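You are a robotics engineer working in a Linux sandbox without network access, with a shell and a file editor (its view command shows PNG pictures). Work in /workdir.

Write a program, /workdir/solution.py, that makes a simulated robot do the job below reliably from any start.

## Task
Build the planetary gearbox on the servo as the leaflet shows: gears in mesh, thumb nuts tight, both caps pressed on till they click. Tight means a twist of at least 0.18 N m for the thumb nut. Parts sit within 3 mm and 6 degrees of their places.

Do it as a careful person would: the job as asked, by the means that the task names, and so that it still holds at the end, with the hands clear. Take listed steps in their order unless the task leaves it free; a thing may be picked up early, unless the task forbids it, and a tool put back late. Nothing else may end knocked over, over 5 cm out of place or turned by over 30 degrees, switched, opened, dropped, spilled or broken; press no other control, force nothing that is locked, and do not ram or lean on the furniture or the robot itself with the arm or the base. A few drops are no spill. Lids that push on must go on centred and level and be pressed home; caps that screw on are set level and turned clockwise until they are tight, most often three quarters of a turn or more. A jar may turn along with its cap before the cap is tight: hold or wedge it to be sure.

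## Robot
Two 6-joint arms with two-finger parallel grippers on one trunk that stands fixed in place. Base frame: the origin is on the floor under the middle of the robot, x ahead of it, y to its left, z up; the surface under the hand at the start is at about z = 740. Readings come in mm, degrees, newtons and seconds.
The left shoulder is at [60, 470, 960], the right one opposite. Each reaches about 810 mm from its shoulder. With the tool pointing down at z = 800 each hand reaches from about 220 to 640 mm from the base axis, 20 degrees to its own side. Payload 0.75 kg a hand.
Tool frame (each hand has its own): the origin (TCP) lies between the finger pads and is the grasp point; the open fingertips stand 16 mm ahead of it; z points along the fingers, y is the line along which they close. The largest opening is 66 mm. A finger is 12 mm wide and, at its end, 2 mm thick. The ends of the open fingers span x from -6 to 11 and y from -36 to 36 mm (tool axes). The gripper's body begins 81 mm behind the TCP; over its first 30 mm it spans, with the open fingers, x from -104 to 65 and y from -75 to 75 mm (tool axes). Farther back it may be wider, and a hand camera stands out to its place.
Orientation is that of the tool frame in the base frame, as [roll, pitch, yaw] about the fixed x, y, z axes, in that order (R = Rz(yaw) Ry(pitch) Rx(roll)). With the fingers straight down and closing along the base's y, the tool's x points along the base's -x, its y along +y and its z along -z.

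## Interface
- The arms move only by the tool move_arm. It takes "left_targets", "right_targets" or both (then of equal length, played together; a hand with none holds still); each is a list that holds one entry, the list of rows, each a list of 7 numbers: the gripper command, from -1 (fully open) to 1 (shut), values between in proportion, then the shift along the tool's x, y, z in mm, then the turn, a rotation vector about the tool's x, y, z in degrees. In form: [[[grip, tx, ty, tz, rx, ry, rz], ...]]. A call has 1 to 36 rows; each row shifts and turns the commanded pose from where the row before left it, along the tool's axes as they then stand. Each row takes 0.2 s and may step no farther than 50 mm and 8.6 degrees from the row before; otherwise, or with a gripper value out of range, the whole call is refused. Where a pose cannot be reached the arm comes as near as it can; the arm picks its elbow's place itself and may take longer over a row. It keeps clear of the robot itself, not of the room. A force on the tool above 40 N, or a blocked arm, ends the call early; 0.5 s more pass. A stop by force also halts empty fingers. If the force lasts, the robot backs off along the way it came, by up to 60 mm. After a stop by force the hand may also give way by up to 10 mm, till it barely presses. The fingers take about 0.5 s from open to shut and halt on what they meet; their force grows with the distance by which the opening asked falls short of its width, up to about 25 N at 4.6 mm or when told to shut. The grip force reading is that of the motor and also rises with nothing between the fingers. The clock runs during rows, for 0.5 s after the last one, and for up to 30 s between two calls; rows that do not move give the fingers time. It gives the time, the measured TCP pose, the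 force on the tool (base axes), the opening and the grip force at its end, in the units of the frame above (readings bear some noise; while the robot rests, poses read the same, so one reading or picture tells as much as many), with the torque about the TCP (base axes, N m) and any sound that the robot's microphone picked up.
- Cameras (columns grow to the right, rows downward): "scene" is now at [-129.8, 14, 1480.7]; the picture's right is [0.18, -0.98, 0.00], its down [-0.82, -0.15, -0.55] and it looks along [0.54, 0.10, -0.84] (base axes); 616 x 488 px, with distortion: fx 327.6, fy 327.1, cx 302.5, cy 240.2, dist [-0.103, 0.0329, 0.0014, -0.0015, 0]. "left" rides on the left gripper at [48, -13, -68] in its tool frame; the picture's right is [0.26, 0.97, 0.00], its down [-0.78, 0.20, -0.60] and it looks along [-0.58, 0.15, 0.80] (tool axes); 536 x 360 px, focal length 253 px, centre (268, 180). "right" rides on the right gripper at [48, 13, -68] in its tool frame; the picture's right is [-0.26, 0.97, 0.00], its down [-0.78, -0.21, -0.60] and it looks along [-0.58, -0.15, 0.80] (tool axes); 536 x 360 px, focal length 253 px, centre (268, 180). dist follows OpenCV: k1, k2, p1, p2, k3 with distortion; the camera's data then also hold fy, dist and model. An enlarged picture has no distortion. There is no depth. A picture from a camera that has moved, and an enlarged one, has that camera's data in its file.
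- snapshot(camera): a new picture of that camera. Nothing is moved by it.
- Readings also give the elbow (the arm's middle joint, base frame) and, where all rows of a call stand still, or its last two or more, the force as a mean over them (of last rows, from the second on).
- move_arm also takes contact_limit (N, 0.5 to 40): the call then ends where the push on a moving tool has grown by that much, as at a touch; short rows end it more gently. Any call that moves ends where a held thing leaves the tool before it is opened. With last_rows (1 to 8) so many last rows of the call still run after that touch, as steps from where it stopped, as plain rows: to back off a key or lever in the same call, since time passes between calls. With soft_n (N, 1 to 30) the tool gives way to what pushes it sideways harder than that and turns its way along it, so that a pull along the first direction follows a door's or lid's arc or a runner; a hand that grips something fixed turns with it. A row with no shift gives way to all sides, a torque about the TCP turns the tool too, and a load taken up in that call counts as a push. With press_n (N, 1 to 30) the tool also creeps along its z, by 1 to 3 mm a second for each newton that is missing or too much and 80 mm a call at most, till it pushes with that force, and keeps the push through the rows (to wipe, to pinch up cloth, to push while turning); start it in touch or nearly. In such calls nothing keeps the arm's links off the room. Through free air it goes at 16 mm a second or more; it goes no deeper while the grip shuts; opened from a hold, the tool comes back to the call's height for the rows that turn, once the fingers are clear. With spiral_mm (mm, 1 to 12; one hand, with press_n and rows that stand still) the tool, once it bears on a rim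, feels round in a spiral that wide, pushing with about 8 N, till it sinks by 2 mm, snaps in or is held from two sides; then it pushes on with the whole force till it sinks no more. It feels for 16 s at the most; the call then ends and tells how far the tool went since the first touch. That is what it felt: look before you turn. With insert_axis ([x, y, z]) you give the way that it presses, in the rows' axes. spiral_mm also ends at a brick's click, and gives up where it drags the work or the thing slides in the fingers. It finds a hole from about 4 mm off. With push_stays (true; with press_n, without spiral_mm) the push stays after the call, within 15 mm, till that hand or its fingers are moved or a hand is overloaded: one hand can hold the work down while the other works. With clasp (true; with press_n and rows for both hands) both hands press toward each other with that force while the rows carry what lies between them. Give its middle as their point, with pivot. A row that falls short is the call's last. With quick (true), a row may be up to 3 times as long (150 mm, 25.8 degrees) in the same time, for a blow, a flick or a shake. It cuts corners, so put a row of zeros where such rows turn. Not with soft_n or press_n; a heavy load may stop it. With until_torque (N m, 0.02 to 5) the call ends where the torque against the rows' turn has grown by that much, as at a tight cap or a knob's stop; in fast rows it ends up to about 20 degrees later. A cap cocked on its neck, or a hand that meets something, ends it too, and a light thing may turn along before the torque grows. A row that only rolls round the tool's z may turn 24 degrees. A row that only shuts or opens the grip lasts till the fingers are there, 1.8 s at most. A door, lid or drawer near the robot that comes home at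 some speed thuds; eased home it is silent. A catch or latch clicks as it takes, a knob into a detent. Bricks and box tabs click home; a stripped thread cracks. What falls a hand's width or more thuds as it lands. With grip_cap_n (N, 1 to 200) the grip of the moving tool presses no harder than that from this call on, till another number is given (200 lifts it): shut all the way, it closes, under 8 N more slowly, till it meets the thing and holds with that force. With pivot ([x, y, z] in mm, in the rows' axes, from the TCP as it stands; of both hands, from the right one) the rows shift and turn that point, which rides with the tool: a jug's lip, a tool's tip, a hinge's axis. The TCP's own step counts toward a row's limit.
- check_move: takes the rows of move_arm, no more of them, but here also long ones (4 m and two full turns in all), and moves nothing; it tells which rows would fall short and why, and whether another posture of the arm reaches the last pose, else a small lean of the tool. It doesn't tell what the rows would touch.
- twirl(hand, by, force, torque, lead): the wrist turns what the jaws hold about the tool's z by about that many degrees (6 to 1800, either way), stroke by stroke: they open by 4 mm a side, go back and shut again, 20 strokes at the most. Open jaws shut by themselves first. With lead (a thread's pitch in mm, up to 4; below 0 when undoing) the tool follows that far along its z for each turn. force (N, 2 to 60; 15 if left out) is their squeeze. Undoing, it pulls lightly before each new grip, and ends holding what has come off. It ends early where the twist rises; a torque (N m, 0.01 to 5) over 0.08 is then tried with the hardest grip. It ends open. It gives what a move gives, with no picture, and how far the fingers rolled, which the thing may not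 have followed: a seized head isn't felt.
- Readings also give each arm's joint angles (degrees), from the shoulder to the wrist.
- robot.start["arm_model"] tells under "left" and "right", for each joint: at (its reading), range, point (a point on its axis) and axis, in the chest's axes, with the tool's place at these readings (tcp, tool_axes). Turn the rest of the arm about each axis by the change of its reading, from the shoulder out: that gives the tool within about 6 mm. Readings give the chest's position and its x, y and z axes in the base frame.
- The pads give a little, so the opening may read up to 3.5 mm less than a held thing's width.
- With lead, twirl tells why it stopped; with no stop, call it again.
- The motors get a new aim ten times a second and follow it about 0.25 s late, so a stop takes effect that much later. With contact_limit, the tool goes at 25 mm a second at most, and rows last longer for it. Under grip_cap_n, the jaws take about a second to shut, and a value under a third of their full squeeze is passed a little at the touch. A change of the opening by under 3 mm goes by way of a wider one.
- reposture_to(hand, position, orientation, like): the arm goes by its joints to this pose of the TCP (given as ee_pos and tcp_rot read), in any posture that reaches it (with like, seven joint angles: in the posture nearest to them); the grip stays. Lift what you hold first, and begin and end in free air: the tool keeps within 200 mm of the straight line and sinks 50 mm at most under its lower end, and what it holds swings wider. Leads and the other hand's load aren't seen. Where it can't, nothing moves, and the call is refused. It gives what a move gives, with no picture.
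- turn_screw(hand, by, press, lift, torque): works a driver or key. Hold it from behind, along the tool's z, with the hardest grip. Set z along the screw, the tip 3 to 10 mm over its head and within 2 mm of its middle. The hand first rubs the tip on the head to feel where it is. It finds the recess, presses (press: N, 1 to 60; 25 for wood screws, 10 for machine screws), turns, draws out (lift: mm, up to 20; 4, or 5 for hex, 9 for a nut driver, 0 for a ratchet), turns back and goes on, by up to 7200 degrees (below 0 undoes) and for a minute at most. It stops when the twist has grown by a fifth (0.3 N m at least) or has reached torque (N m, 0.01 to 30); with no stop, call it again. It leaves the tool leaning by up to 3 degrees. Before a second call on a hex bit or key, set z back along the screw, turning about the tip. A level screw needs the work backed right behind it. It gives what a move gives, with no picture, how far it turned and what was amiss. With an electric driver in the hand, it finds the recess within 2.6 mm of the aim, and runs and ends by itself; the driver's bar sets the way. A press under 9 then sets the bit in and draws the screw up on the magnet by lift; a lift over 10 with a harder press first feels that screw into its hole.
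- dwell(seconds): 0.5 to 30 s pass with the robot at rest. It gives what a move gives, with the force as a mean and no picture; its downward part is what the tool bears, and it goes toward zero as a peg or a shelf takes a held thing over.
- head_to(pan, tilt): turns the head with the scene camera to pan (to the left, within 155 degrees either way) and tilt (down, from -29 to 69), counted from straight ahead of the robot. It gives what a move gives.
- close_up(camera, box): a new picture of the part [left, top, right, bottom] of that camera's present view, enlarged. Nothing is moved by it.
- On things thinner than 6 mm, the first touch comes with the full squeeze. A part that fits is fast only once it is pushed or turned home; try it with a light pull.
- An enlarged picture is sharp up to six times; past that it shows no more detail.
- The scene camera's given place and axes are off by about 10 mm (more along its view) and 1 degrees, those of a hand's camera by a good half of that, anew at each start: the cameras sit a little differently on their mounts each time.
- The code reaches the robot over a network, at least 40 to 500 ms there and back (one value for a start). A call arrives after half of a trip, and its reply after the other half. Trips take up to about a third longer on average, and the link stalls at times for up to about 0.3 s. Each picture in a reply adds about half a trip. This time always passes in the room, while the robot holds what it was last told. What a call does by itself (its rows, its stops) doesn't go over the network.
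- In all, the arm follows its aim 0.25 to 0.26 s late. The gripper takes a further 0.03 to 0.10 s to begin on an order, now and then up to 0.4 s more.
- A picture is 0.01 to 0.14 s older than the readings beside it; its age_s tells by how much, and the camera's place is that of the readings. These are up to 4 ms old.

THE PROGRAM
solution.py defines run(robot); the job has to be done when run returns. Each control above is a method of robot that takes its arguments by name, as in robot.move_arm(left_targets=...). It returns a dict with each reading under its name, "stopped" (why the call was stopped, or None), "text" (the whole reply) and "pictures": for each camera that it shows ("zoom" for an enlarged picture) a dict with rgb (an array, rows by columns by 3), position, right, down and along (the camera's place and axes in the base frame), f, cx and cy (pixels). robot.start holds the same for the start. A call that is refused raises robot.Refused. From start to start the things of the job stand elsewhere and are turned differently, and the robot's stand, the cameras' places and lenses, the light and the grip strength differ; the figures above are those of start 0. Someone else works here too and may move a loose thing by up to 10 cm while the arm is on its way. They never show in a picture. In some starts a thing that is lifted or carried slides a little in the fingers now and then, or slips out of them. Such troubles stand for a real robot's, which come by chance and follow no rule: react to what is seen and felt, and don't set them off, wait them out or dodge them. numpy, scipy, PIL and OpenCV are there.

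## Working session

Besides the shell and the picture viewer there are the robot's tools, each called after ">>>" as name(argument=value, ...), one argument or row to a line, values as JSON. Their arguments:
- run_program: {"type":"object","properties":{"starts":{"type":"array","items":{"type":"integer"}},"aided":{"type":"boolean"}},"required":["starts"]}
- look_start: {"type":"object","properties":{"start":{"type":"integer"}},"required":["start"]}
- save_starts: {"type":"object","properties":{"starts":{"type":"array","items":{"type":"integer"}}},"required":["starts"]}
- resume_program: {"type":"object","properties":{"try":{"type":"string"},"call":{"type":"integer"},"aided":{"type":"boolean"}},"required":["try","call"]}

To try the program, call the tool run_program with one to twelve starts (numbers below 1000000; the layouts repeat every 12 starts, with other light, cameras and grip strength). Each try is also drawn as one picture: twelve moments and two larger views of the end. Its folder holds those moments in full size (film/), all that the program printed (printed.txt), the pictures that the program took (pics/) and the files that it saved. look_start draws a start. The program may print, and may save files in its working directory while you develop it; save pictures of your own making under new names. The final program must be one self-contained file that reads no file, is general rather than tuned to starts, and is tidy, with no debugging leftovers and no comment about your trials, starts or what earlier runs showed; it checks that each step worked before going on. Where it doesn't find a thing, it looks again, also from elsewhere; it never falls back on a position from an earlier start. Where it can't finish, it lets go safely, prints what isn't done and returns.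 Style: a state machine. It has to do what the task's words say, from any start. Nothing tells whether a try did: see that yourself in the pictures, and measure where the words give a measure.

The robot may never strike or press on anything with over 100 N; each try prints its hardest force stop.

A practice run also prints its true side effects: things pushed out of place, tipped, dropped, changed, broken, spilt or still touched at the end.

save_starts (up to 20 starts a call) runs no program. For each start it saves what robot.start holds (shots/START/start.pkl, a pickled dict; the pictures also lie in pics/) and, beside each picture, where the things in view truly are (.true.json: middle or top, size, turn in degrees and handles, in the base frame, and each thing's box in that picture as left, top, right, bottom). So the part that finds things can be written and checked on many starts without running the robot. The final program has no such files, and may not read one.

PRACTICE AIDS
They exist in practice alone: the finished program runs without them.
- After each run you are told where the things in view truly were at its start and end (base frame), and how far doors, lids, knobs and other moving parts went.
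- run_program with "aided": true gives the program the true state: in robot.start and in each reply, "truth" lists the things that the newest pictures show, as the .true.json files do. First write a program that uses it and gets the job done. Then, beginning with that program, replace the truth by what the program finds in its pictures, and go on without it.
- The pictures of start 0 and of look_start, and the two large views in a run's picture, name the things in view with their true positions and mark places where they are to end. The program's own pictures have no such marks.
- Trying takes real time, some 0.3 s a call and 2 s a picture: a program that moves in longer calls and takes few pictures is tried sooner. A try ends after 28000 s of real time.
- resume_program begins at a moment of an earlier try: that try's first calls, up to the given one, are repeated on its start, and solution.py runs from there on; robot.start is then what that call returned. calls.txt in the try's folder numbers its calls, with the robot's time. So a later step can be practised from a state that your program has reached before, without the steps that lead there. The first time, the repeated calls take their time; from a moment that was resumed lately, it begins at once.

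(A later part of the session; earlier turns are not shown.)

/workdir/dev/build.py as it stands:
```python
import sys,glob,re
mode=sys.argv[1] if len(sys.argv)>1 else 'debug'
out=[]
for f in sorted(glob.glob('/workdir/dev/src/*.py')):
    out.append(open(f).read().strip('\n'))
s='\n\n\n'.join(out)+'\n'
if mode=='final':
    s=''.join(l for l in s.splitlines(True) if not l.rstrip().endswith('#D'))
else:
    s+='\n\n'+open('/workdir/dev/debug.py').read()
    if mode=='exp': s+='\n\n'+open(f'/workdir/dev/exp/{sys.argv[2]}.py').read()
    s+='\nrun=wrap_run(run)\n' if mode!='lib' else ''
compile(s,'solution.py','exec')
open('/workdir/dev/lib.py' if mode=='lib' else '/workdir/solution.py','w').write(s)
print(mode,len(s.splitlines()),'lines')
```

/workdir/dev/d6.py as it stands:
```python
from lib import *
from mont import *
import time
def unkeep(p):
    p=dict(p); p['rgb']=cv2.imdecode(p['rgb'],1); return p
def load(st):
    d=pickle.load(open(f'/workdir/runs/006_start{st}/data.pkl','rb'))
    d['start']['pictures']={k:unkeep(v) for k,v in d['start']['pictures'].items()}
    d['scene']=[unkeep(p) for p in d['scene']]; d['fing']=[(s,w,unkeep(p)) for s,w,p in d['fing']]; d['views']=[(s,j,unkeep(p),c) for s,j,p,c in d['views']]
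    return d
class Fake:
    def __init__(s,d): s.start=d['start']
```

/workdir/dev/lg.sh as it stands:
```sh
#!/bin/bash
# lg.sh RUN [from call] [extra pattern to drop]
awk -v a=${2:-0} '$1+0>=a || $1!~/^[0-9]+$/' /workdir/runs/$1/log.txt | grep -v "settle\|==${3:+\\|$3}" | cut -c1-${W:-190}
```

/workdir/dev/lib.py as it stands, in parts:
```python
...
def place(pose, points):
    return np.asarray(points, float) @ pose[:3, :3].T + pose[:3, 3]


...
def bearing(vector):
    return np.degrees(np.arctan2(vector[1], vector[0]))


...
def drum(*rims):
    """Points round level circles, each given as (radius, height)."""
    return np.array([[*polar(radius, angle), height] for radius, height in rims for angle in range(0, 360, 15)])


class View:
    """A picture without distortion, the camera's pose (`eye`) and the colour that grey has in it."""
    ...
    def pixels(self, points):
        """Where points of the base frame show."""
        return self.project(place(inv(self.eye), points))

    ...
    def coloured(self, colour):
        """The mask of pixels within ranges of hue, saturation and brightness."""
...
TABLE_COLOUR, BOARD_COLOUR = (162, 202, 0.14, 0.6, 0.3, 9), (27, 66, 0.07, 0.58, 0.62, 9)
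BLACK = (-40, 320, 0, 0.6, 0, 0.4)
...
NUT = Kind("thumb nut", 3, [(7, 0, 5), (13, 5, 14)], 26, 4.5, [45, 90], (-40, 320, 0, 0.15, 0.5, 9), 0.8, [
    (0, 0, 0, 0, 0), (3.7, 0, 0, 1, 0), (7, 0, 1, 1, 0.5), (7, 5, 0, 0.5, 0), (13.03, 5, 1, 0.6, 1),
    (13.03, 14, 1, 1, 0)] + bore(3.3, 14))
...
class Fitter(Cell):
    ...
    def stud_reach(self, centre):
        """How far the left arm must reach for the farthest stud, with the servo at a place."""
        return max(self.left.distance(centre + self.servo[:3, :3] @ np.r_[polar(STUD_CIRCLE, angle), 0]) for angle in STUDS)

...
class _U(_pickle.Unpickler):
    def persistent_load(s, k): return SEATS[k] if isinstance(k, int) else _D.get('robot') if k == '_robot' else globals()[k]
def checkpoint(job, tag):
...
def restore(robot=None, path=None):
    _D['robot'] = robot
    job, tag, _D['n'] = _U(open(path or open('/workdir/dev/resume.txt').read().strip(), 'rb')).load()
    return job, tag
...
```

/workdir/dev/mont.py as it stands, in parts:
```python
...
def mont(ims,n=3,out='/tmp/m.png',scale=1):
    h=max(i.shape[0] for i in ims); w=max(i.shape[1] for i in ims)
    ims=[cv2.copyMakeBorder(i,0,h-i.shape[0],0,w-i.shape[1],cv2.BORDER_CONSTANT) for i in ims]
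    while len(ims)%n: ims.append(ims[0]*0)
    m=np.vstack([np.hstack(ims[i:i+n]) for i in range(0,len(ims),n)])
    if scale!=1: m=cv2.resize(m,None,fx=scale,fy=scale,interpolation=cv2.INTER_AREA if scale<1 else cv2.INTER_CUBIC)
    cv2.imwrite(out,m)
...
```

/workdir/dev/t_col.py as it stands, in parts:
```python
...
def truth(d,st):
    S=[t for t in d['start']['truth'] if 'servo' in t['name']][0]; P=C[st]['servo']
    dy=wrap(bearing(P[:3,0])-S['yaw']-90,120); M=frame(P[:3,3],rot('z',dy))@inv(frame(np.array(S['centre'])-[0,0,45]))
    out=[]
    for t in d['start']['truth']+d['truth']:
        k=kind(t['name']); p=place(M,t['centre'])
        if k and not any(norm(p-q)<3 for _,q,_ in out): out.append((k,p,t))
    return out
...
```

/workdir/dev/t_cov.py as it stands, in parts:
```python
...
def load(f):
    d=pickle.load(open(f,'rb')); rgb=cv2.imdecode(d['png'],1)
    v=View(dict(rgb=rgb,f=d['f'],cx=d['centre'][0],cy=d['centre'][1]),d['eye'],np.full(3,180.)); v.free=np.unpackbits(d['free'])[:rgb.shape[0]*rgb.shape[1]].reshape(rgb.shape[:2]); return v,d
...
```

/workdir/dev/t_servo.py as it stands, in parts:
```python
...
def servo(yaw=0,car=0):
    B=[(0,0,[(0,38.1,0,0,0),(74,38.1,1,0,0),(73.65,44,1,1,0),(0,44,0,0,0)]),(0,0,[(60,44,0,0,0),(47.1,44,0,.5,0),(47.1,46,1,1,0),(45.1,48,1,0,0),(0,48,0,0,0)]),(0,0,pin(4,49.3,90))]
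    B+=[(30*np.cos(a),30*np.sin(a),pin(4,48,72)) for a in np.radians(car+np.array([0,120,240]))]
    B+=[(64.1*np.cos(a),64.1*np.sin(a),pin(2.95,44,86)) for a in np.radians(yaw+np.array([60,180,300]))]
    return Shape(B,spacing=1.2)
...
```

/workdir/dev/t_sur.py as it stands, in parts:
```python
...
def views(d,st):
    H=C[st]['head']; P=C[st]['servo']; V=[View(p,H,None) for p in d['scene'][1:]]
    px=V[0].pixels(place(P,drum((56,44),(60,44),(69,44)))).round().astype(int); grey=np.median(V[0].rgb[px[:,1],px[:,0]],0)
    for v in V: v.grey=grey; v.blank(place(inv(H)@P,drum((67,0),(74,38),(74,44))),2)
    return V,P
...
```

View /workdir/runs/022_start7/film.png

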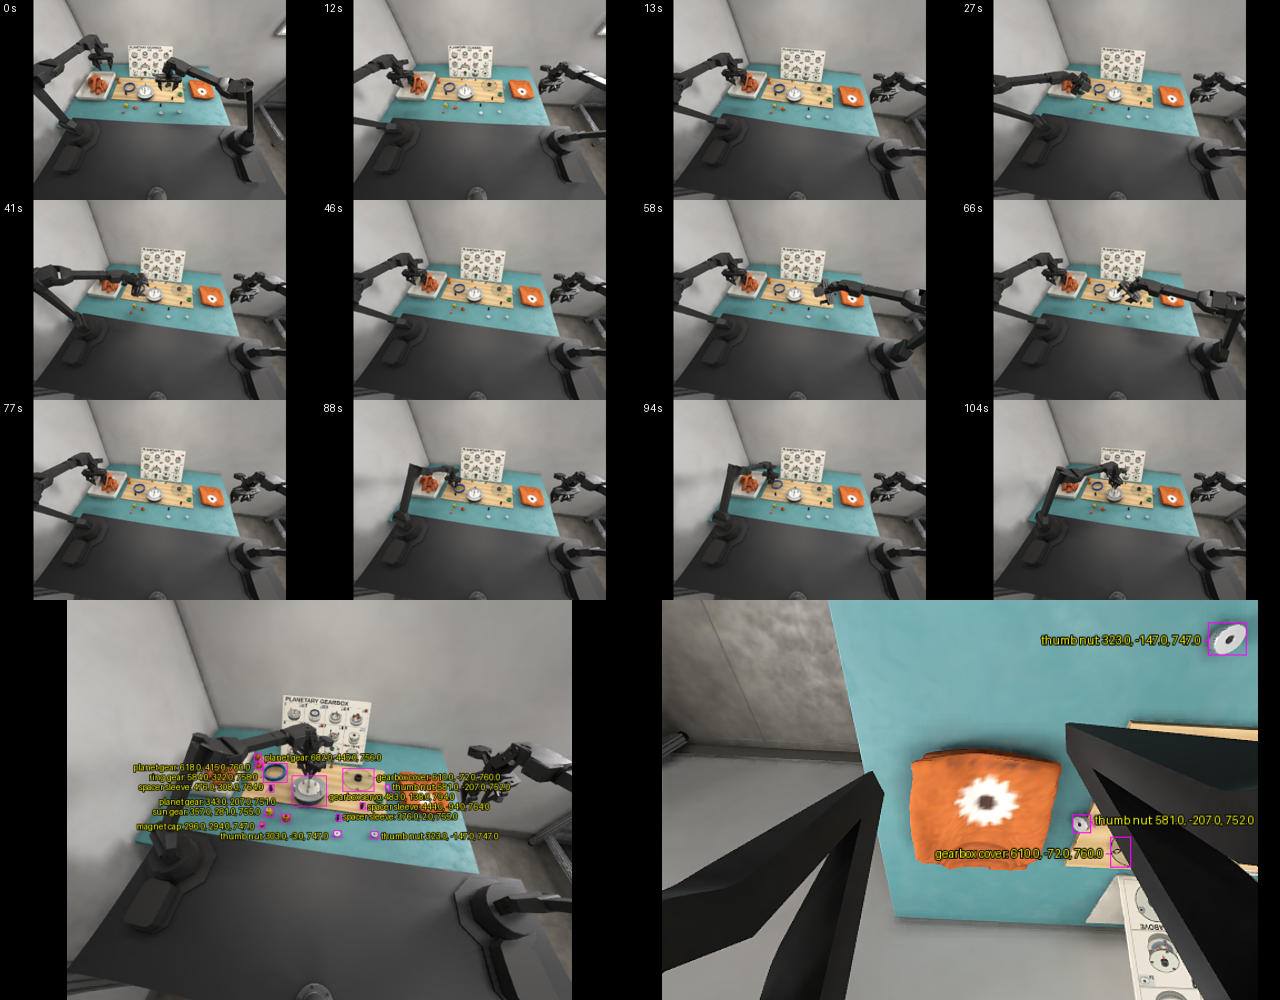

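```bash
cd /workdir/dev; sed -i "s/else _D.get('robot') if k == '_robot' else globals()\[k\]/else _D.get('robot') if k == '_robot' else globals().get(k, Job)/" debug.py; python3 build.py lib; python3 - <<'E'
from lib import *
for run in ['022_start7','022_start2','022_start4','021_start13','021_start15','021_start20']:
    c=restore(None,f'/workdir/runs/{run}/ck/42.pkl')[0]
    b=c.bench; print(run,b.board[:3,3],round(bearing(b.board[:3,0])),b.half,'corners',place(b.board,[(x*b.half[0],y*b.half[1],0) for x in(-1,1) for y in(-1,1)])[:,:2].round().tolist(), c.stud_reach(c.servo[:3,3]).round(), c.scene.grey)
E
ls /workdir/runs/022_start7/pics | head -12; cat t_sur.py | head -40
```

```text
lib 2033 lines
022_start7 [560.   287.   747.24] 90 [145. 140.] corners [[700.0, 142.0], [420.0, 142.0], [700.0, 432.0], [420.0, 432.0]] 593.0 [254.  247.5 240. ]
022_start2 [536.62 113.38 745.73] 89 [315.81 141.06] corners [[674.0, -204.0], [392.0, -201.0], [681.0, 428.0], [399.0, 431.0]] 655.0 [160.  149.  137.5]
022_start4 [546.83 118.24 747.46] 90 [314.53 140.68] corners [[686.0, -197.0], [404.0, -195.0], [689.0, 432.0], [408.0, 434.0]] 660.0 [215.5 183.  163.5]
021_start13 [553.29 115.94 746.12] 1 [141.68 314.9 ] corners [[418.0, -202.0], [405.0, 428.0], [702.0, -196.0], [688.0, 434.0]] 668.0 [192.5 193.  184.5]
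021_start15 [542.   119.   745.42] 90 [315. 140.] corners [[682.0, -196.0], [402.0, -196.0], [682.0, 434.0], [402.0, 434.0]] 618.0 [160. 170. 180.]
021_start20 [538.46 120.77 745.17] 89 [315.08 140.97] corners [[677.0, -196.0], [395.0, -193.0], [682.0, 435.0], [400.0, 437.0]] 652.0 [184.5 180.  181.5]
000_left.json
000_left.png
000_right.json
000_right.png
000_scene.json
000_scene.png
003_zoom.json
003_zoom.png
005_zoom.json
005_zoom.png
010_zoom.json
010_zoom.png
from t_col import *
def views(d,st):
    H=C[st]['head']; P=C[st]['servo']; V=[View(p,H,None) for p in d['scene'][1:]]
    px=V[0].pixels(place(P,drum((56,44),(60,44),(69,44)))).round().astype(int); grey=np.median(V[0].rgb[px[:,1],px[:,0]],0)
    for v in V: v.grey=grey; v.blank(place(inv(H)@P,drum((67,0),(74,38),(74,44))),2)
    return V,P
if __name__=='__main__':
  ims=[]; OUT={}
  for st in range(12):
    d=load(st); V,P=views(d,st); t0=time.time(); B=Bench(V[0],P); al=[p for v in V[1:] for k in KINDS for p in spot_parts(v,k,B)]; parts=sift(al,V[0].eye[:3,3]); T=truth(d,st); OUT[st]=(B,parts)
    print(st,'t %.1f'%(time.time()-t0),len(al),len(parts),'board',B.board[:3,3].round(),B.half,'miss',[k.name for k in KINDS if sum(p.kind is k for p in parts)<k.count])
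    s=''
    for p in parts:
        e=[(norm(q-p.middle),t) for k,q,t in T if k is p.kind]; e,t=min(e,key=lambda x:x[0]) if e else (99,None)
        if e>30 and (p.kind is ENCODER or p.score>.75): continue
        if e>30: s+=' [%s %s %.2f lean %d]'%(p.kind.name,p.middle.round(),p.score,lean(p.pose))
        elif e>3 or p.score<.5: s+=' %s %s e%.1f s%.2f lean %d/%d;'%(p.kind.name.split()[0],t['centre'][:2],e,p.score,lean(p.pose),t['tilt'])
    print('   ',s)
    #rej=[p for p in al if not any(p.apart(q.middle)<15 for q in parts)]; print('    rejected',[(p.kind.name,p.middle.round().tolist(),round(float(p.score),2)) for p in sorted(rej,key=lambda p:-p.score)[:3] if p.score>.2])
    im=overlay(V[0],[(p.kind.shape,inv(V[0].eye)@p.pose) for p in parts]); g=B._grid(B.table); m=(np.abs(B.clear(g))<2.1)|(np.abs(B.inland(g))<1)
    px=V[0].pixels(g[m]); px=px[V[0].usable(px)].round().astype(int); im[px[:,1],px[:,0]]=(0,0,255); ims.append(im[20:420])
  mont(ims,4,scale=.8); pickle.dump(OUT,open('sur6.pkl','wb'))
```

```bash
cd /workdir/dev; cat > t_board.py <<'E'
import sys,json,glob
from lib import *
from mont import mont
def wide(run):
    c=restore(None,sorted(glob.glob(f'/workdir/runs/{run}/ck/*.pkl'),key=lambda f:int(f.split('/')[-1][:-4]))[1])[0]
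    for f in sorted(glob.glob(f'/workdir/runs/{run}/pics/*_zoom.json')):
        j=json.load(open(f))
        if j['position'][2]>1300:
            rgb=cv2.imread(f[:-4]+'png')[:,:,::-1].copy()
            return c,View(dict(rgb=rgb,f=j['f'],cx=j['cx'],cy=j['cy']),c.eye,c.scene.grey)
if __name__=='__main__':
    ims=[]
    for run in sys.argv[1:]:
        c,v=wide(run); ims.append(v.rgb[:,:,::-1].copy())
        m=v.coloured(BOARD_COLOUR)*(1-v.coloured(NUT.colour)); ims.append(np.dstack([m*255,v.coloured(TABLE_COLOUR)*255,v.coloured(NUT.colour)*255]))
    mont(ims,2,scale=1)
E
cat /workdir/runs/022_start7/pics/010_zoom.json | head -c 600; python3 t_board.py 022_start7 022_start4
```

```text
{"position": [302.7, -29.4, 1047.3], "right": [0.253, 0.9674, -0.0146], "down": [0.7801, -0.1951, 0.5945], "along": [0.5723, -0.1619, -0.8039], "f": 644.0, "cx": 270.9, "cy": 156.6, "age_s": 0.112}
```

View /tmp/m.png

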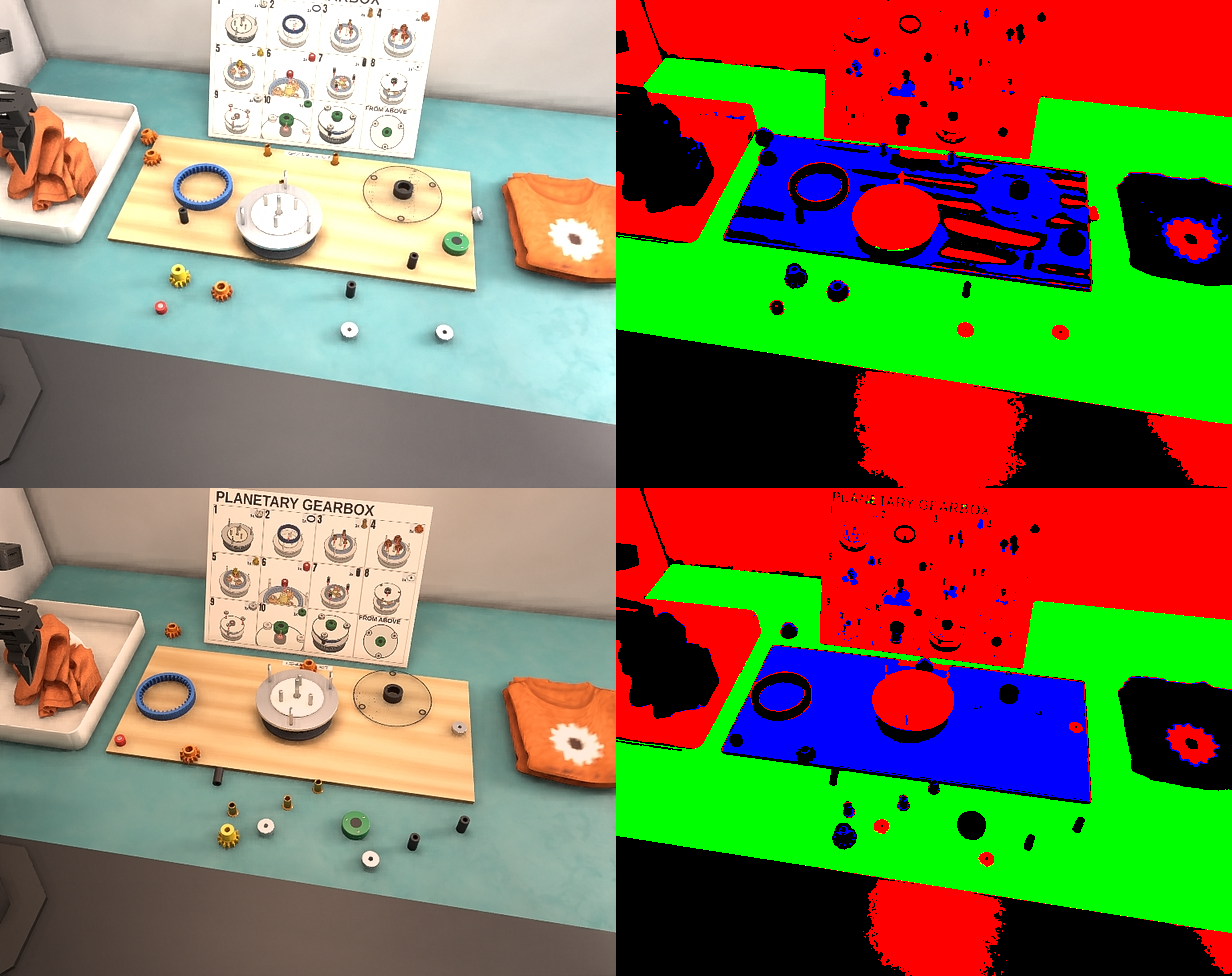

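```bash
cd /workdir/dev; head -20 t_col.py | cut -c1-220; W=900 ./lg.sh 022_start7 49 | head -1; cat > t_nutcol.py <<'E'
from t_sur import *
for st in range(12):
    d=load(st); V,P=views(d,st); v=V[0]; v.coloured(BLACK); H=v._hsv; T=truth(d,st)
    out=[]
    for k,q,t in T:
        if k is NUT:
            px=v.pixels(q+drum((7,7),(9,7))).round().astype(int); out.append('%.2f/%.2f'%tuple(np.percentile(H[px[:,1],px[:,0],1],[50,85])))
    g=np.array([(x,y,P[2,3]) for x in range(430,660,5) for y in list(range(-170,20,5))+list(range(230,400,5))]); px=v.pixels(g).round().astype(int); w=H[px[:,1],px[:,0]]
    print(st,v.grey,'nut S',out,'wood S',np.percentile(w[:,1],[3,10,50]).round(2),'hue',np.percentile(w[:,0],[5,50,95]).round(),'V',np.percentile(w[:,2],[50]).round(2))
E
python3 t_nutcol.py
```

```text
from d6 import *
C=pickle.load(open('cal6.pkl','rb')); K={k.name.split()[-1] if 'gear' not in k.name else k.name.split()[0]:k for k in (RING,BUSH,PLANET,SUN,MAGNET,SLEEVE,COVER,NUT)}
def kind(n):
    for k in (RING,BUSH,PLANET,SUN,MAGNET,SLEEVE,NUT,ENCODER):
        if k.name==n: return k
    return COVER if 'cover' in n else None
def truth(d,st):
    S=[t for t in d['start']['truth'] if 'servo' in t['name']][0]; P=C[st]['servo']
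    dy=wrap(bearing(P[:3,0])-S['yaw']-90,120); M=frame(P[:3,3],rot('z',dy))@inv(frame(np.array(S['centre'])-[0,0,45]))
    out=[]
    for t in d['start']['truth']+d['truth']:
        k=kind(t['name']); p=place(M,t['centre'])
        if k and not any(norm(p-q)<3 for _,q,_ in out): out.append((k,p,t))
    return out
if __name__=='__main__':
  stats={}
  for st in range(12):
    d=load(st); H=C[st]['head']; P=C[st]['servo']; V=[View(p) for p in d['scene'][1:]]
    def samp(v,pts):
        px=v.project(place(inv(H),pts)); px=px[v.usable(px)].round().astype(int); return v.rgb[px[:,1],px[:,0]].astype(float)
  49   69.9 survey ring ge[564. 298. 755.] 0.87; magnet [301. 295. 745.] 0.92; thumb n[310.  -3. 745.] 0.79; spacer [383.   3. 753.] 0.73; thumb n[ 330. -147.  745.] 0.71; spacer [482. 310. 762.] 0.71; flanged[681. 199. 758.] 0.71; planet [621. 417. 758.] 0.59; planet [348. 208. 750.] 0.58; sun gea[362. 283. 754.] 0.56; planet [689. 452. 749.] 0.56; thumb n[ 591. -206.  745.] 0.33;
0 [157.5 158.  156. ] nut S ['0.01/0.02', '0.02/0.03'] wood S [0.15 0.31 0.37] hue [ 32.  35. 218.] V [1.14]
1 [143.  141.5 142.5] nut S ['0.02/0.03', '0.02/0.03'] wood S [0.23 0.31 0.38] hue [ 32.  36. 217.] V [1.17]
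2 [161. 149. 138.] nut S ['0.02/0.02', '0.05/0.05'] wood S [0.23 0.31 0.38] hue [ 33.  37. 218.] V [1.14]
3 [175.5 168.  165.5] nut S ['0.03/0.04', '0.01/0.03'] wood S [0.18 0.3  0.36] hue [ 34.  36. 219.] V [1.14]
4 [219.  185.5 165. ] nut S ['0.03/0.04', '0.09/0.10'] wood S [0.18 0.2  0.31] hue [ 35.  41. 217.] V [1.14]
5 [168. 175. 173.] nut S ['0.01/0.02', '0.02/0.02'] wood S [0.18 0.3  0.37] hue [ 33.  36. 217.] V [1.15]
6 [176.  178.  180.5] nut S ['0.02/0.02', '0.01/0.02'] wood S [0.16 0.3  0.36] hue [ 33.  36. 218.] V [1.14]
7 [254. 253. 246.] nut S ['0.06/0.11', '0.03/0.03', '0.03/0.03'] wood S [0.09 0.14 0.27] hue [ 30.  55. 218.] V [1.]
8 [162.5 164.  171.5] nut S ['0.01/0.02', '0.02/0.03'] wood S [0.24 0.3  0.36] hue [ 34.  36. 217.] V [1.16]
9 [184.5 181.5 174. ] nut S ['0.04/0.05', '0.04/0.04'] wood S [0.2  0.24 0.33] hue [ 34.  39. 217.] V [1.12]
10 [154.  170.  177.5] nut S ['0.01/0.01', '0.01/0.02'] wood S [0.18 0.31 0.36] hue [ 32.  35. 217.] V [1.16]
11 [203.  197.5 182. ] nut S ['0.03/0.03', '0.03/0.04'] wood S [0.2  0.23 0.32] hue [ 35.  40. 217.] V [1.14]
```

```bash
cd /workdir/dev; ls; wc -l src/*
```

```text
base0.py
base1.py
build.py
cal6.pkl
d6.py
debug.py
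dm.py
exp
k0.py
lay.py
lg.sh
lib.py
mont.py
resume.txt
servo_ba.py
servo_ba2.py
src
sub.py
sur6.pkl
t_board.py
t_cal.py
t_col.py
t_cov.py
t_fing.py
t_kin.py
t_lag.py
t_load.py
t_noise.py
t_nutcol.py
t_parts.py
t_plan.py
t_post.py
t_servo.py
t_set.py
t_stiff.py
t_sur.py
t_trim.py
v0.py
vis.py
    25 src/00_head.py
    76 src/10_geom.py
   275 src/20_vision.py
   125 src/30_parts.py
   236 src/40_arm.py
    91 src/50_calib.py
   165 src/60_bench.py
   140 src/70_plan.py
   351 src/80_cell.py
   266 src/85_fit.py
   197 src/90_job.py
  1947 total
```

```bash
cd /workdir/dev; cat src/00_head* src/10_geom* src/20_vision*
```

```text
"""Builds the planetary gearbox on the servo, in the leaflet's order.

Units are mm, degrees and newtons; poses are 4 x 4 matrices in the base frame unless named otherwise.
"""
import itertools
import re

import cv2
import numpy as np
from numpy.linalg import inv, norm
from scipy.optimize import least_squares
from scipy.spatial.transform import Rotation

cv2.setNumThreads(1)

EDGE_SLOPE = 0.04     # step of log brightness per pixel that counts as half an edge
EDGE_NOISE = 3.0      # pixels of doubt per edge point, allowing for errors that neighbours share


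class Trouble(Exception):
    """A step did not go as planned."""


class Rethink(Trouble):
    """A closer look has changed what is known of a part."""
# ---------------------------------------------------------------- geometry

def rot(axis, degrees):
    return Rotation.from_euler(axis, degrees, degrees=True).as_matrix()


def rotvec(matrix):
    return np.degrees(Rotation.from_matrix(matrix).as_rotvec())


def frame(position=(0, 0, 0), axes=np.eye(3)):
    pose = np.eye(4)
    pose[:3, :3], pose[:3, 3] = axes, position
    return pose


def nudge(step):
    """Pose of a small motion: shift in mm, then rotation vector in degrees."""
    return frame(step[:3], cv2.Rodrigues(np.radians(np.asarray(step[3:6], float)))[0])


def gap(a, b):
    """The small motion that leads from pose a to pose b, in a's axes."""
    step = inv(a) @ b
    return np.r_[step[:3, 3], rotvec(step[:3, :3])]


def carry_over(pose):
    """The matrix that restates a small motion of a frame in the axes in which `pose` gives that frame."""
    axes = pose[:3, :3]
    return np.block([[axes, np.radians(np.cross(pose[:3, 3], axes.T).T)], [np.zeros((3, 3)), axes]])


def doubt(deviations, pose=np.eye(4)):
    """Covariance of a small motion, from its standard deviations in the frame that `pose` gives."""
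    root = carry_over(pose) * np.asarray(deviations, float)
    return root @ root.T


def place(pose, points):
    return np.asarray(points, float) @ pose[:3, :3].T + pose[:3, 3]


def polar(radius, degrees):
    return radius * np.array([np.cos(np.radians(degrees)), np.sin(np.radians(degrees))])


def bearing(vector):
    return np.degrees(np.arctan2(vector[1], vector[0]))


def wrap(degrees, period=360.0):
    return (degrees + period / 2) % period - period / 2


def raised(pose, height):
    return frame((0, 0, height)) @ pose


def lean(pose):
    """Angle between a pose's z axis and the vertical."""
    return np.degrees(np.arccos(np.clip(pose[2, 2], -1, 1)))


def levelled(pose):
    return frame(pose[:3, 3], rot("z", bearing(pose[:3, 0])))


def about_y(radians):
    cos, sin = np.cos(radians), np.sin(radians)
    return np.array([[cos, 0, sin], [0, 1, 0], [-sin, 0, cos]])


def about_z(radians):
    cos, sin = np.cos(radians), np.sin(radians)
    return np.array([[cos, -sin, 0], [sin, cos, 0], [0, 0, 1]])
# ---------------------------------------------------------------- fitting models to pictures

class Shape:
    """Upright bodies of revolution, given as (x, y, profile).

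    A profile runs upward round the outside. Its rows hold radius, height and the weights of three
    kinds of edge: the rim as an outline, the rim as a crease, and the flank that starts there.
    """

    def __init__(self, bodies, blockers=(), spacing=0.8):
        self.bodies = [(np.array([x, y, 0.0]), np.array(profile, float)) for x, y, profile in bodies]
        self.solids = [(x, y, min(a[0], b[0]), a[1], b[1]) for x, y, profile in bodies
                       for a, b in zip(profile, profile[1:]) if b[1] > a[1] + 0.5 and min(a[0], b[0]) > 0.5]
        self.solids += list(blockers)
        self.spacing = spacing

    def edges(self, eye):
        """Points, tangents and weights of the edges that an eye at this place sees."""
        found = []
        for centre, profile in self.bodies:
            found += self._lathe(centre, profile, eye - centre)
        points, tangents, weights = (np.concatenate(part) for part in zip(*found))
        keep = weights > 0
        keep[keep] = ~hidden(points[keep], eye, self.solids)
        return points[keep], tangents[keep], weights[keep]

    def _lathe(self, centre, profile, eye):
        runs = np.diff(profile[:, :2], axis=0)
        normals = runs[:, ::-1] * [1, -1] / norm(runs, axis=1)[:, None]
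        for k, (r, z, outline, crease, flank) in enumerate(profile[:-1]):
            if k and (outline or crease):
                count = int(np.clip(2 * np.pi * r / self.spacing, 24, 240))
                angle = np.arange(count) * 2 * np.pi / count
                cos, sin = np.cos(angle), np.sin(angle)
                out, up = eye[0] * cos + eye[1] * sin - r, eye[2] - z
                before, after = (n[0] * out + n[1] * up > 0 for n in normals[k - 1:k + 1])
                convex = runs[k - 1, 0] * runs[k, 1] > runs[k - 1, 1] * runs[k, 0]
                yield (centre + np.c_[r * cos, r * sin, np.full(count, z)], np.c_[-sin, cos, 0 * sin],
                       np.where(before & after, crease, outline * convex * (before ^ after)))
            if flank:
                grazing = (r - normals[k, 1] * (eye[2] - z) / normals[k, 0]) / np.hypot(*eye[:2])
                length = norm(runs[k])
                share = np.linspace(0, 1, int(length / self.spacing) + 4)[1:-1, None]
                for side in (-1, 1) if abs(grazing) < 1 else ():
                    angle = np.arctan2(eye[1], eye[0]) + side * np.arccos(grazing)
                    spread = np.array([[np.cos(angle), np.sin(angle), 0], [0, 0, 1]])
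                    yield (centre + (profile[k, :2] + share * runs[k]) @ spread,
                           np.tile(runs[k] @ spread / length, (len(share), 1)), np.full(len(share), flank))


def hidden(points, eye, solids, skin=0.25):
    """Which points lie behind one of the upright cylinders (x, y, radius, bottom, top)."""
    if not len(solids):
        return np.zeros(len(points), bool)
    x, y, radius, bottom, top = np.array(solids, float).T[:, :, None]
    ray = eye - points
    dx, dy = points[:, 0] - x, points[:, 1] - y
    a = ray[:, 0] ** 2 + ray[:, 1] ** 2
    b = dx * ray[:, 0] + dy * ray[:, 1]
    root = b * b - a * (dx * dx + dy * dy - (radius - skin) ** 2)
    half = np.sqrt(np.maximum(root, 0))
    low, high = (bottom + skin - points[:, 2]) / ray[:, 2], (top - skin - points[:, 2]) / ray[:, 2]
    enter = np.maximum(np.maximum((-b - half) / a, np.minimum(low, high)), 0)
    leave = np.minimum((-b + half) / a, np.maximum(low, high))
    return ((root > 0) & (leave > enter)).any(axis=0)


def disc(radius):
    return cv2.getStructuringElement(cv2.MORPH_ELLIPSE, (2 * int(radius) + 1,) * 2)


def drum(*rims):
    """Points round level circles, each given as (radius, height)."""
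    return np.array([[*polar(radius, angle), height] for radius, height in rims for angle in range(0, 360, 15)])


class View:
    """A picture without distortion, the camera's pose (`eye`) and the colour that grey has in it."""

    def __init__(self, picture, eye, grey):
        self.rgb, self.eye, self.grey = picture["rgb"], eye, grey
        self.f = picture["f"]
        self.centre = np.array([picture["cx"], picture["cy"]])
        self.size = np.array(self.rgb.shape[1::-1])
        self.tone = np.log(cv2.GaussianBlur(self.rgb.astype(np.float32), (0, 0), 0.8) + 18)
        self.free = np.ones(self.rgb.shape[:2], np.uint8)
        self._slopes, self._hsv, self._masks = None, None, {}

    def project(self, points):
        return points[:, :2] / points[:, 2:] * self.f + self.centre

    def pixels(self, points):
        """Where points of the base frame show."""
        return self.project(place(inv(self.eye), points))

    def meet(self, pixel, height):
        """The point at a given height that a pixel shows."""
        ray = self.eye[:3, :3] @ np.r_[(pixel - self.centre) / self.f, 1]
        return self.eye[:3, 3] + ray * (height - self.eye[2, 3]) / min(ray[2], -0.05)

    def coloured(self, colour):
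        """The mask of pixels within ranges of hue, saturation and brightness."""
        if self._hsv is None:
            smooth = cv2.GaussianBlur(self.rgb.astype(np.float32), (0, 0), 0.7)
            self._hsv = cv2.cvtColor(smooth / self.grey.astype(np.float32), cv2.COLOR_RGB2HSV)
            self._hsv[self._hsv[:, :, 0] > 320, 0] -= 360
        if colour not in self._masks:
            self._masks[colour] = cv2.inRange(self._hsv, colour[0::2], colour[1::2]) // 255
        return self._masks[colour]

    def patch(self, points):
        """The mask of the convex patch that these points (camera axes) cover."""
        ahead, behind = points[points[:, 2] >= 10], points[points[:, 2] < 10, None]
        if not len(ahead):
            return np.zeros_like(self.free)
        cuts = ahead + (behind - ahead) * (ahead[:, 2:] - 10) / (ahead[:, 2:] - behind[:, :, 2:])
        hull = cv2.convexHull(self.project(np.vstack([ahead, *cuts])).astype(np.int32))
        return cv2.fillConvexPoly(np.zeros_like(self.free), hull, 1)

    def blank(self, points, margin=3):
        """Leaves out the patch that these points cover."""
        self.free[cv2.dilate(self.patch(points), disc(margin)) > 0] = 0
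        self._slopes = None

    def usable(self, pixels):
        inside = ((pixels > 2) & (pixels < self.size - 3)).all(axis=1)
        u, v = np.clip(pixels, 0, self.size - 1).astype(int).T
        return inside & (self.free[v, u] > 0)

    def trace(self, shape, pose):
        """The shape's edges at a pose: model points, pixels, normals in the picture, weights."""
        points, tangents, weights = shape.edges(inv(pose)[:3, 3])
        pixels = self.project(place(pose, points))
        along = self.project(place(pose, points + 0.01 * tangents)) - pixels
        normals = along[:, ::-1] * [1, -1] / norm(along, axis=1)[:, None]
        return points, pixels, normals, weights

    def steps(self, pixels, normals, reach):
        """Places and strengths (0 to 1) of the colour steps along each normal."""
        offsets = np.arange(-reach - 1.5, reach + 1.6, 0.5)
        line = pixels[:, None] + offsets[:, None] * normals[:, None]
        across = 1.5 * normals[:, None, ::-1] * [1, -1]
        tone = sum(cv2.remap(self.tone, (line + k * across).astype(np.float32), None, cv2.INTER_LINEAR,
                             borderMode=cv2.BORDER_REPLICATE) for k in (-1, 0, 1)) / 3
        slope = norm(tone[:, 4:] - tone[:, :-4], axis=2) / 2
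        left, mid, right = slope[:, :-2], slope[:, 1:-1], slope[:, 2:]
        peak = (mid >= left) & (mid > right)
        where = offsets[3:-3] + 0.25 * (left - right) / np.where(peak, left - 2 * mid + right, -1)
        return where, peak * mid ** 2 / (mid ** 2 + EDGE_SLOPE ** 2)

    def slopes(self):
        """Edge strength at half size for eight directions of the normal."""
        if self._slopes is None:
            small = cv2.resize(self.tone, None, fx=0.5, fy=0.5, interpolation=cv2.INTER_AREA)
            gx, gy = (cv2.Sobel(small, cv2.CV_32F, *order, scale=1 / 16) for order in ((1, 0), (0, 1)))
            xx, xy, yy = ((a * b).sum(axis=2) for a, b in ((gx, gx), (gx, gy), (gy, gy)))
            power = xx + yy
            strength = power / (power + EDGE_SLOPE ** 2) * self.free[::2, ::2]
            maps = []
            for angle in np.arange(8) * np.pi / 8:
                c, s = np.cos(angle), np.sin(angle)
                share = (c * c * xx + 2 * c * s * xy + s * s * yy) / (power + 1e-9)
                maps.append(cv2.GaussianBlur((strength * share ** 4).astype(np.float32), (0, 0), 1.0))
            self._slopes = np.array(maps)
        return self._slopes

    def slide(self, pixels, normals, weights, reach):
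        """Edge score of an outline for every shift of up to `reach` pixels, in steps of two."""
        half = int(reach / 2) + 1
        maps = self.slopes()
        bins = np.round(np.arctan2(normals[:, 1], normals[:, 0]) * 8 / np.pi).astype(int) % 8
        corners = np.round((pixels - 0.5) / 2).astype(int) - half
        score = np.zeros((2 * half + 1, 2 * half + 1), np.float32)
        for (u, v), direction, weight in zip(corners.tolist(), bins.tolist(), weights.tolist()):
            if min(u, v) > -2 * half:
                window = maps[direction, max(v, 0):v + 2 * half + 1, max(u, 0):u + 2 * half + 1]
                score[max(-v, 0):, max(-u, 0):][:window.shape[0], :window.shape[1]] += weight * window
        return score / weights.sum(), half


def camera_pose(picture):
    u, _, v = np.linalg.svd(np.array([picture["right"], picture["down"], picture["along"]]).T)
    return frame(picture["position"], u @ v)


class Camera:
    """One of the robot's cameras."""

    def __init__(self, robot, name, picture):
        self.robot, self.name = robot, name
        self.focal, self.centre = picture["f"], np.array([picture["cx"], picture["cy"]])
        self.size = np.array(picture["rgb"].shape[1::-1])
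        self.grey = np.full(3, 180.0)

    def look(self, eye, point=None, radius=0.0):
        """The whole picture, or a close-up that holds a ball round a point."""
        middle, half = self.size / 2, self.size / 2
        if point is not None:
            x, y, z = place(inv(eye), point)
            half = half * np.clip(2 * radius * self.focal / max(z, 1) / self.size[1], 1 / 6, 1)
            middle = np.clip(np.array([x, y]) / max(z, 1) * self.focal + self.centre, half, self.size - half)
        box = [*map(float, middle - half), *map(float, middle + half)]
        return View(self.robot.close_up(camera=self.name, box=box)["pictures"]["zoom"], eye, self.grey)


def pixel_jacobian(view, pose, points):
    """How the pixels of model points move with a small motion of the model: (points, 2, 6)."""
    seen = place(pose, points)
    lens = np.zeros((len(points), 2, 3))
    lens[:, 0, 0] = lens[:, 1, 1] = 1
    lens[:, :, 2] = -seen[:, :2] / seen[:, 2:]
    shift = lens * (view.f / seen[:, 2])[:, None, None] @ pose[:3, :3]
    return np.concatenate([shift, np.radians(np.cross(points[:, None], shift))], axis=2)


class Fit:
    """A model's pose in the camera's axes and how surely it is known (`info`).

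    `share` of the model's edges are in view, `score` of those are found, and `evidence` sums up for and against.
    """

    def __init__(self, pose, score, share, evidence, info):
        self.pose, self.score, self.share, self.evidence, self.info = pose, score, share, evidence, info


def refine(sights, pose, prior, spread, widths=(4, 3, 2, 1.5, 1, 1)):
    """Draws a model onto the edges near it, in pairs (view, shape). `spread` is the prior pose's covariance."""
    stiffness = inv(spread)
    fit = Fit(pose, 0.0, 0.0, 0.0, np.zeros((6, 6)))
    for width in widths:
        rows, offsets, strengths, weights, total = [], [], [], [], 0
        for view, shape in sights:
            points, pixels, normals, weight = view.trace(shape, pose)
            keep = view.usable(pixels)
            total += weight.sum()
            if keep.any():
                where, strength = view.steps(pixels[keep], normals[keep], int(2.5 * width + 1))
                rows.append(np.einsum("ni,nij->nj", normals[keep], pixel_jacobian(view, pose, points[keep])))
                offsets.append(where), strengths.append(strength), weights.append(weight[keep])
        if not rows:
            return fit
        rows, offsets, strengths, weights = map(np.concatenate, (rows, offsets, strengths, weights))
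        step, pull = np.zeros(6), stiffness @ gap(pose, prior)
        for _ in range(4):
            miss = offsets - (rows @ step)[:, None]
            odds = strengths * np.exp(-0.5 * (miss / width) ** 2)
            trust = weights / (odds.sum(axis=1) + 0.15) / (EDGE_NOISE * width) ** 2
            info = (rows.T * (trust * odds.sum(axis=1))) @ rows
            step = np.linalg.solve(info + stiffness, rows.T @ (trust * (odds * offsets).sum(axis=1)) + pull)
        pose = pose @ nudge(step)
        found = weights @ odds.max(axis=1)
        fit = Fit(pose, found / weights.sum(), weights.sum() / total, found - 0.3 * weights.sum(), info)
    return fit


def search(view, shape, poses, spread, reach, keep=3):
    """Finds a model up to `reach` mm across the view from one of the poses. Best fit first."""
    stiffness = inv(spread)
    leads = []
    for pose in poses:
        points, pixels, normals, weights = view.trace(shape, pose)
        pick = slice(None, None, max(1, len(points) // 250))
        score, half = view.slide(pixels[pick], normals[pick], weights[pick], reach * view.f / pose[2, 3])
        peaks = np.argwhere(score == cv2.dilate(score, np.ones((5, 5))))
        for v, u in peaks[np.argsort(-score[tuple(peaks.T)])[:keep]]:
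            leads.append((score[v, u], pose, 2.0 * (np.array([u, v]) - half), points[pick]))
    fits = []
    for _, prior, shift, points in sorted(leads, key=lambda lead: -lead[0])[:keep]:
        pose, goal = prior, view.project(place(prior, points)) + shift
        for _ in range(2):
            rows = pixel_jacobian(view, pose, points).reshape(-1, 6) / np.sqrt(len(points))
            miss = (goal - view.project(place(pose, points))).ravel() / np.sqrt(len(points))
            pose = pose @ nudge(np.linalg.solve(rows.T @ rows + stiffness, rows.T @ miss + stiffness @ gap(pose, prior)))
        fits.append(refine([(view, shape)], pose, prior, spread))
    return sorted(fits, key=lambda fit: -fit.evidence)
```

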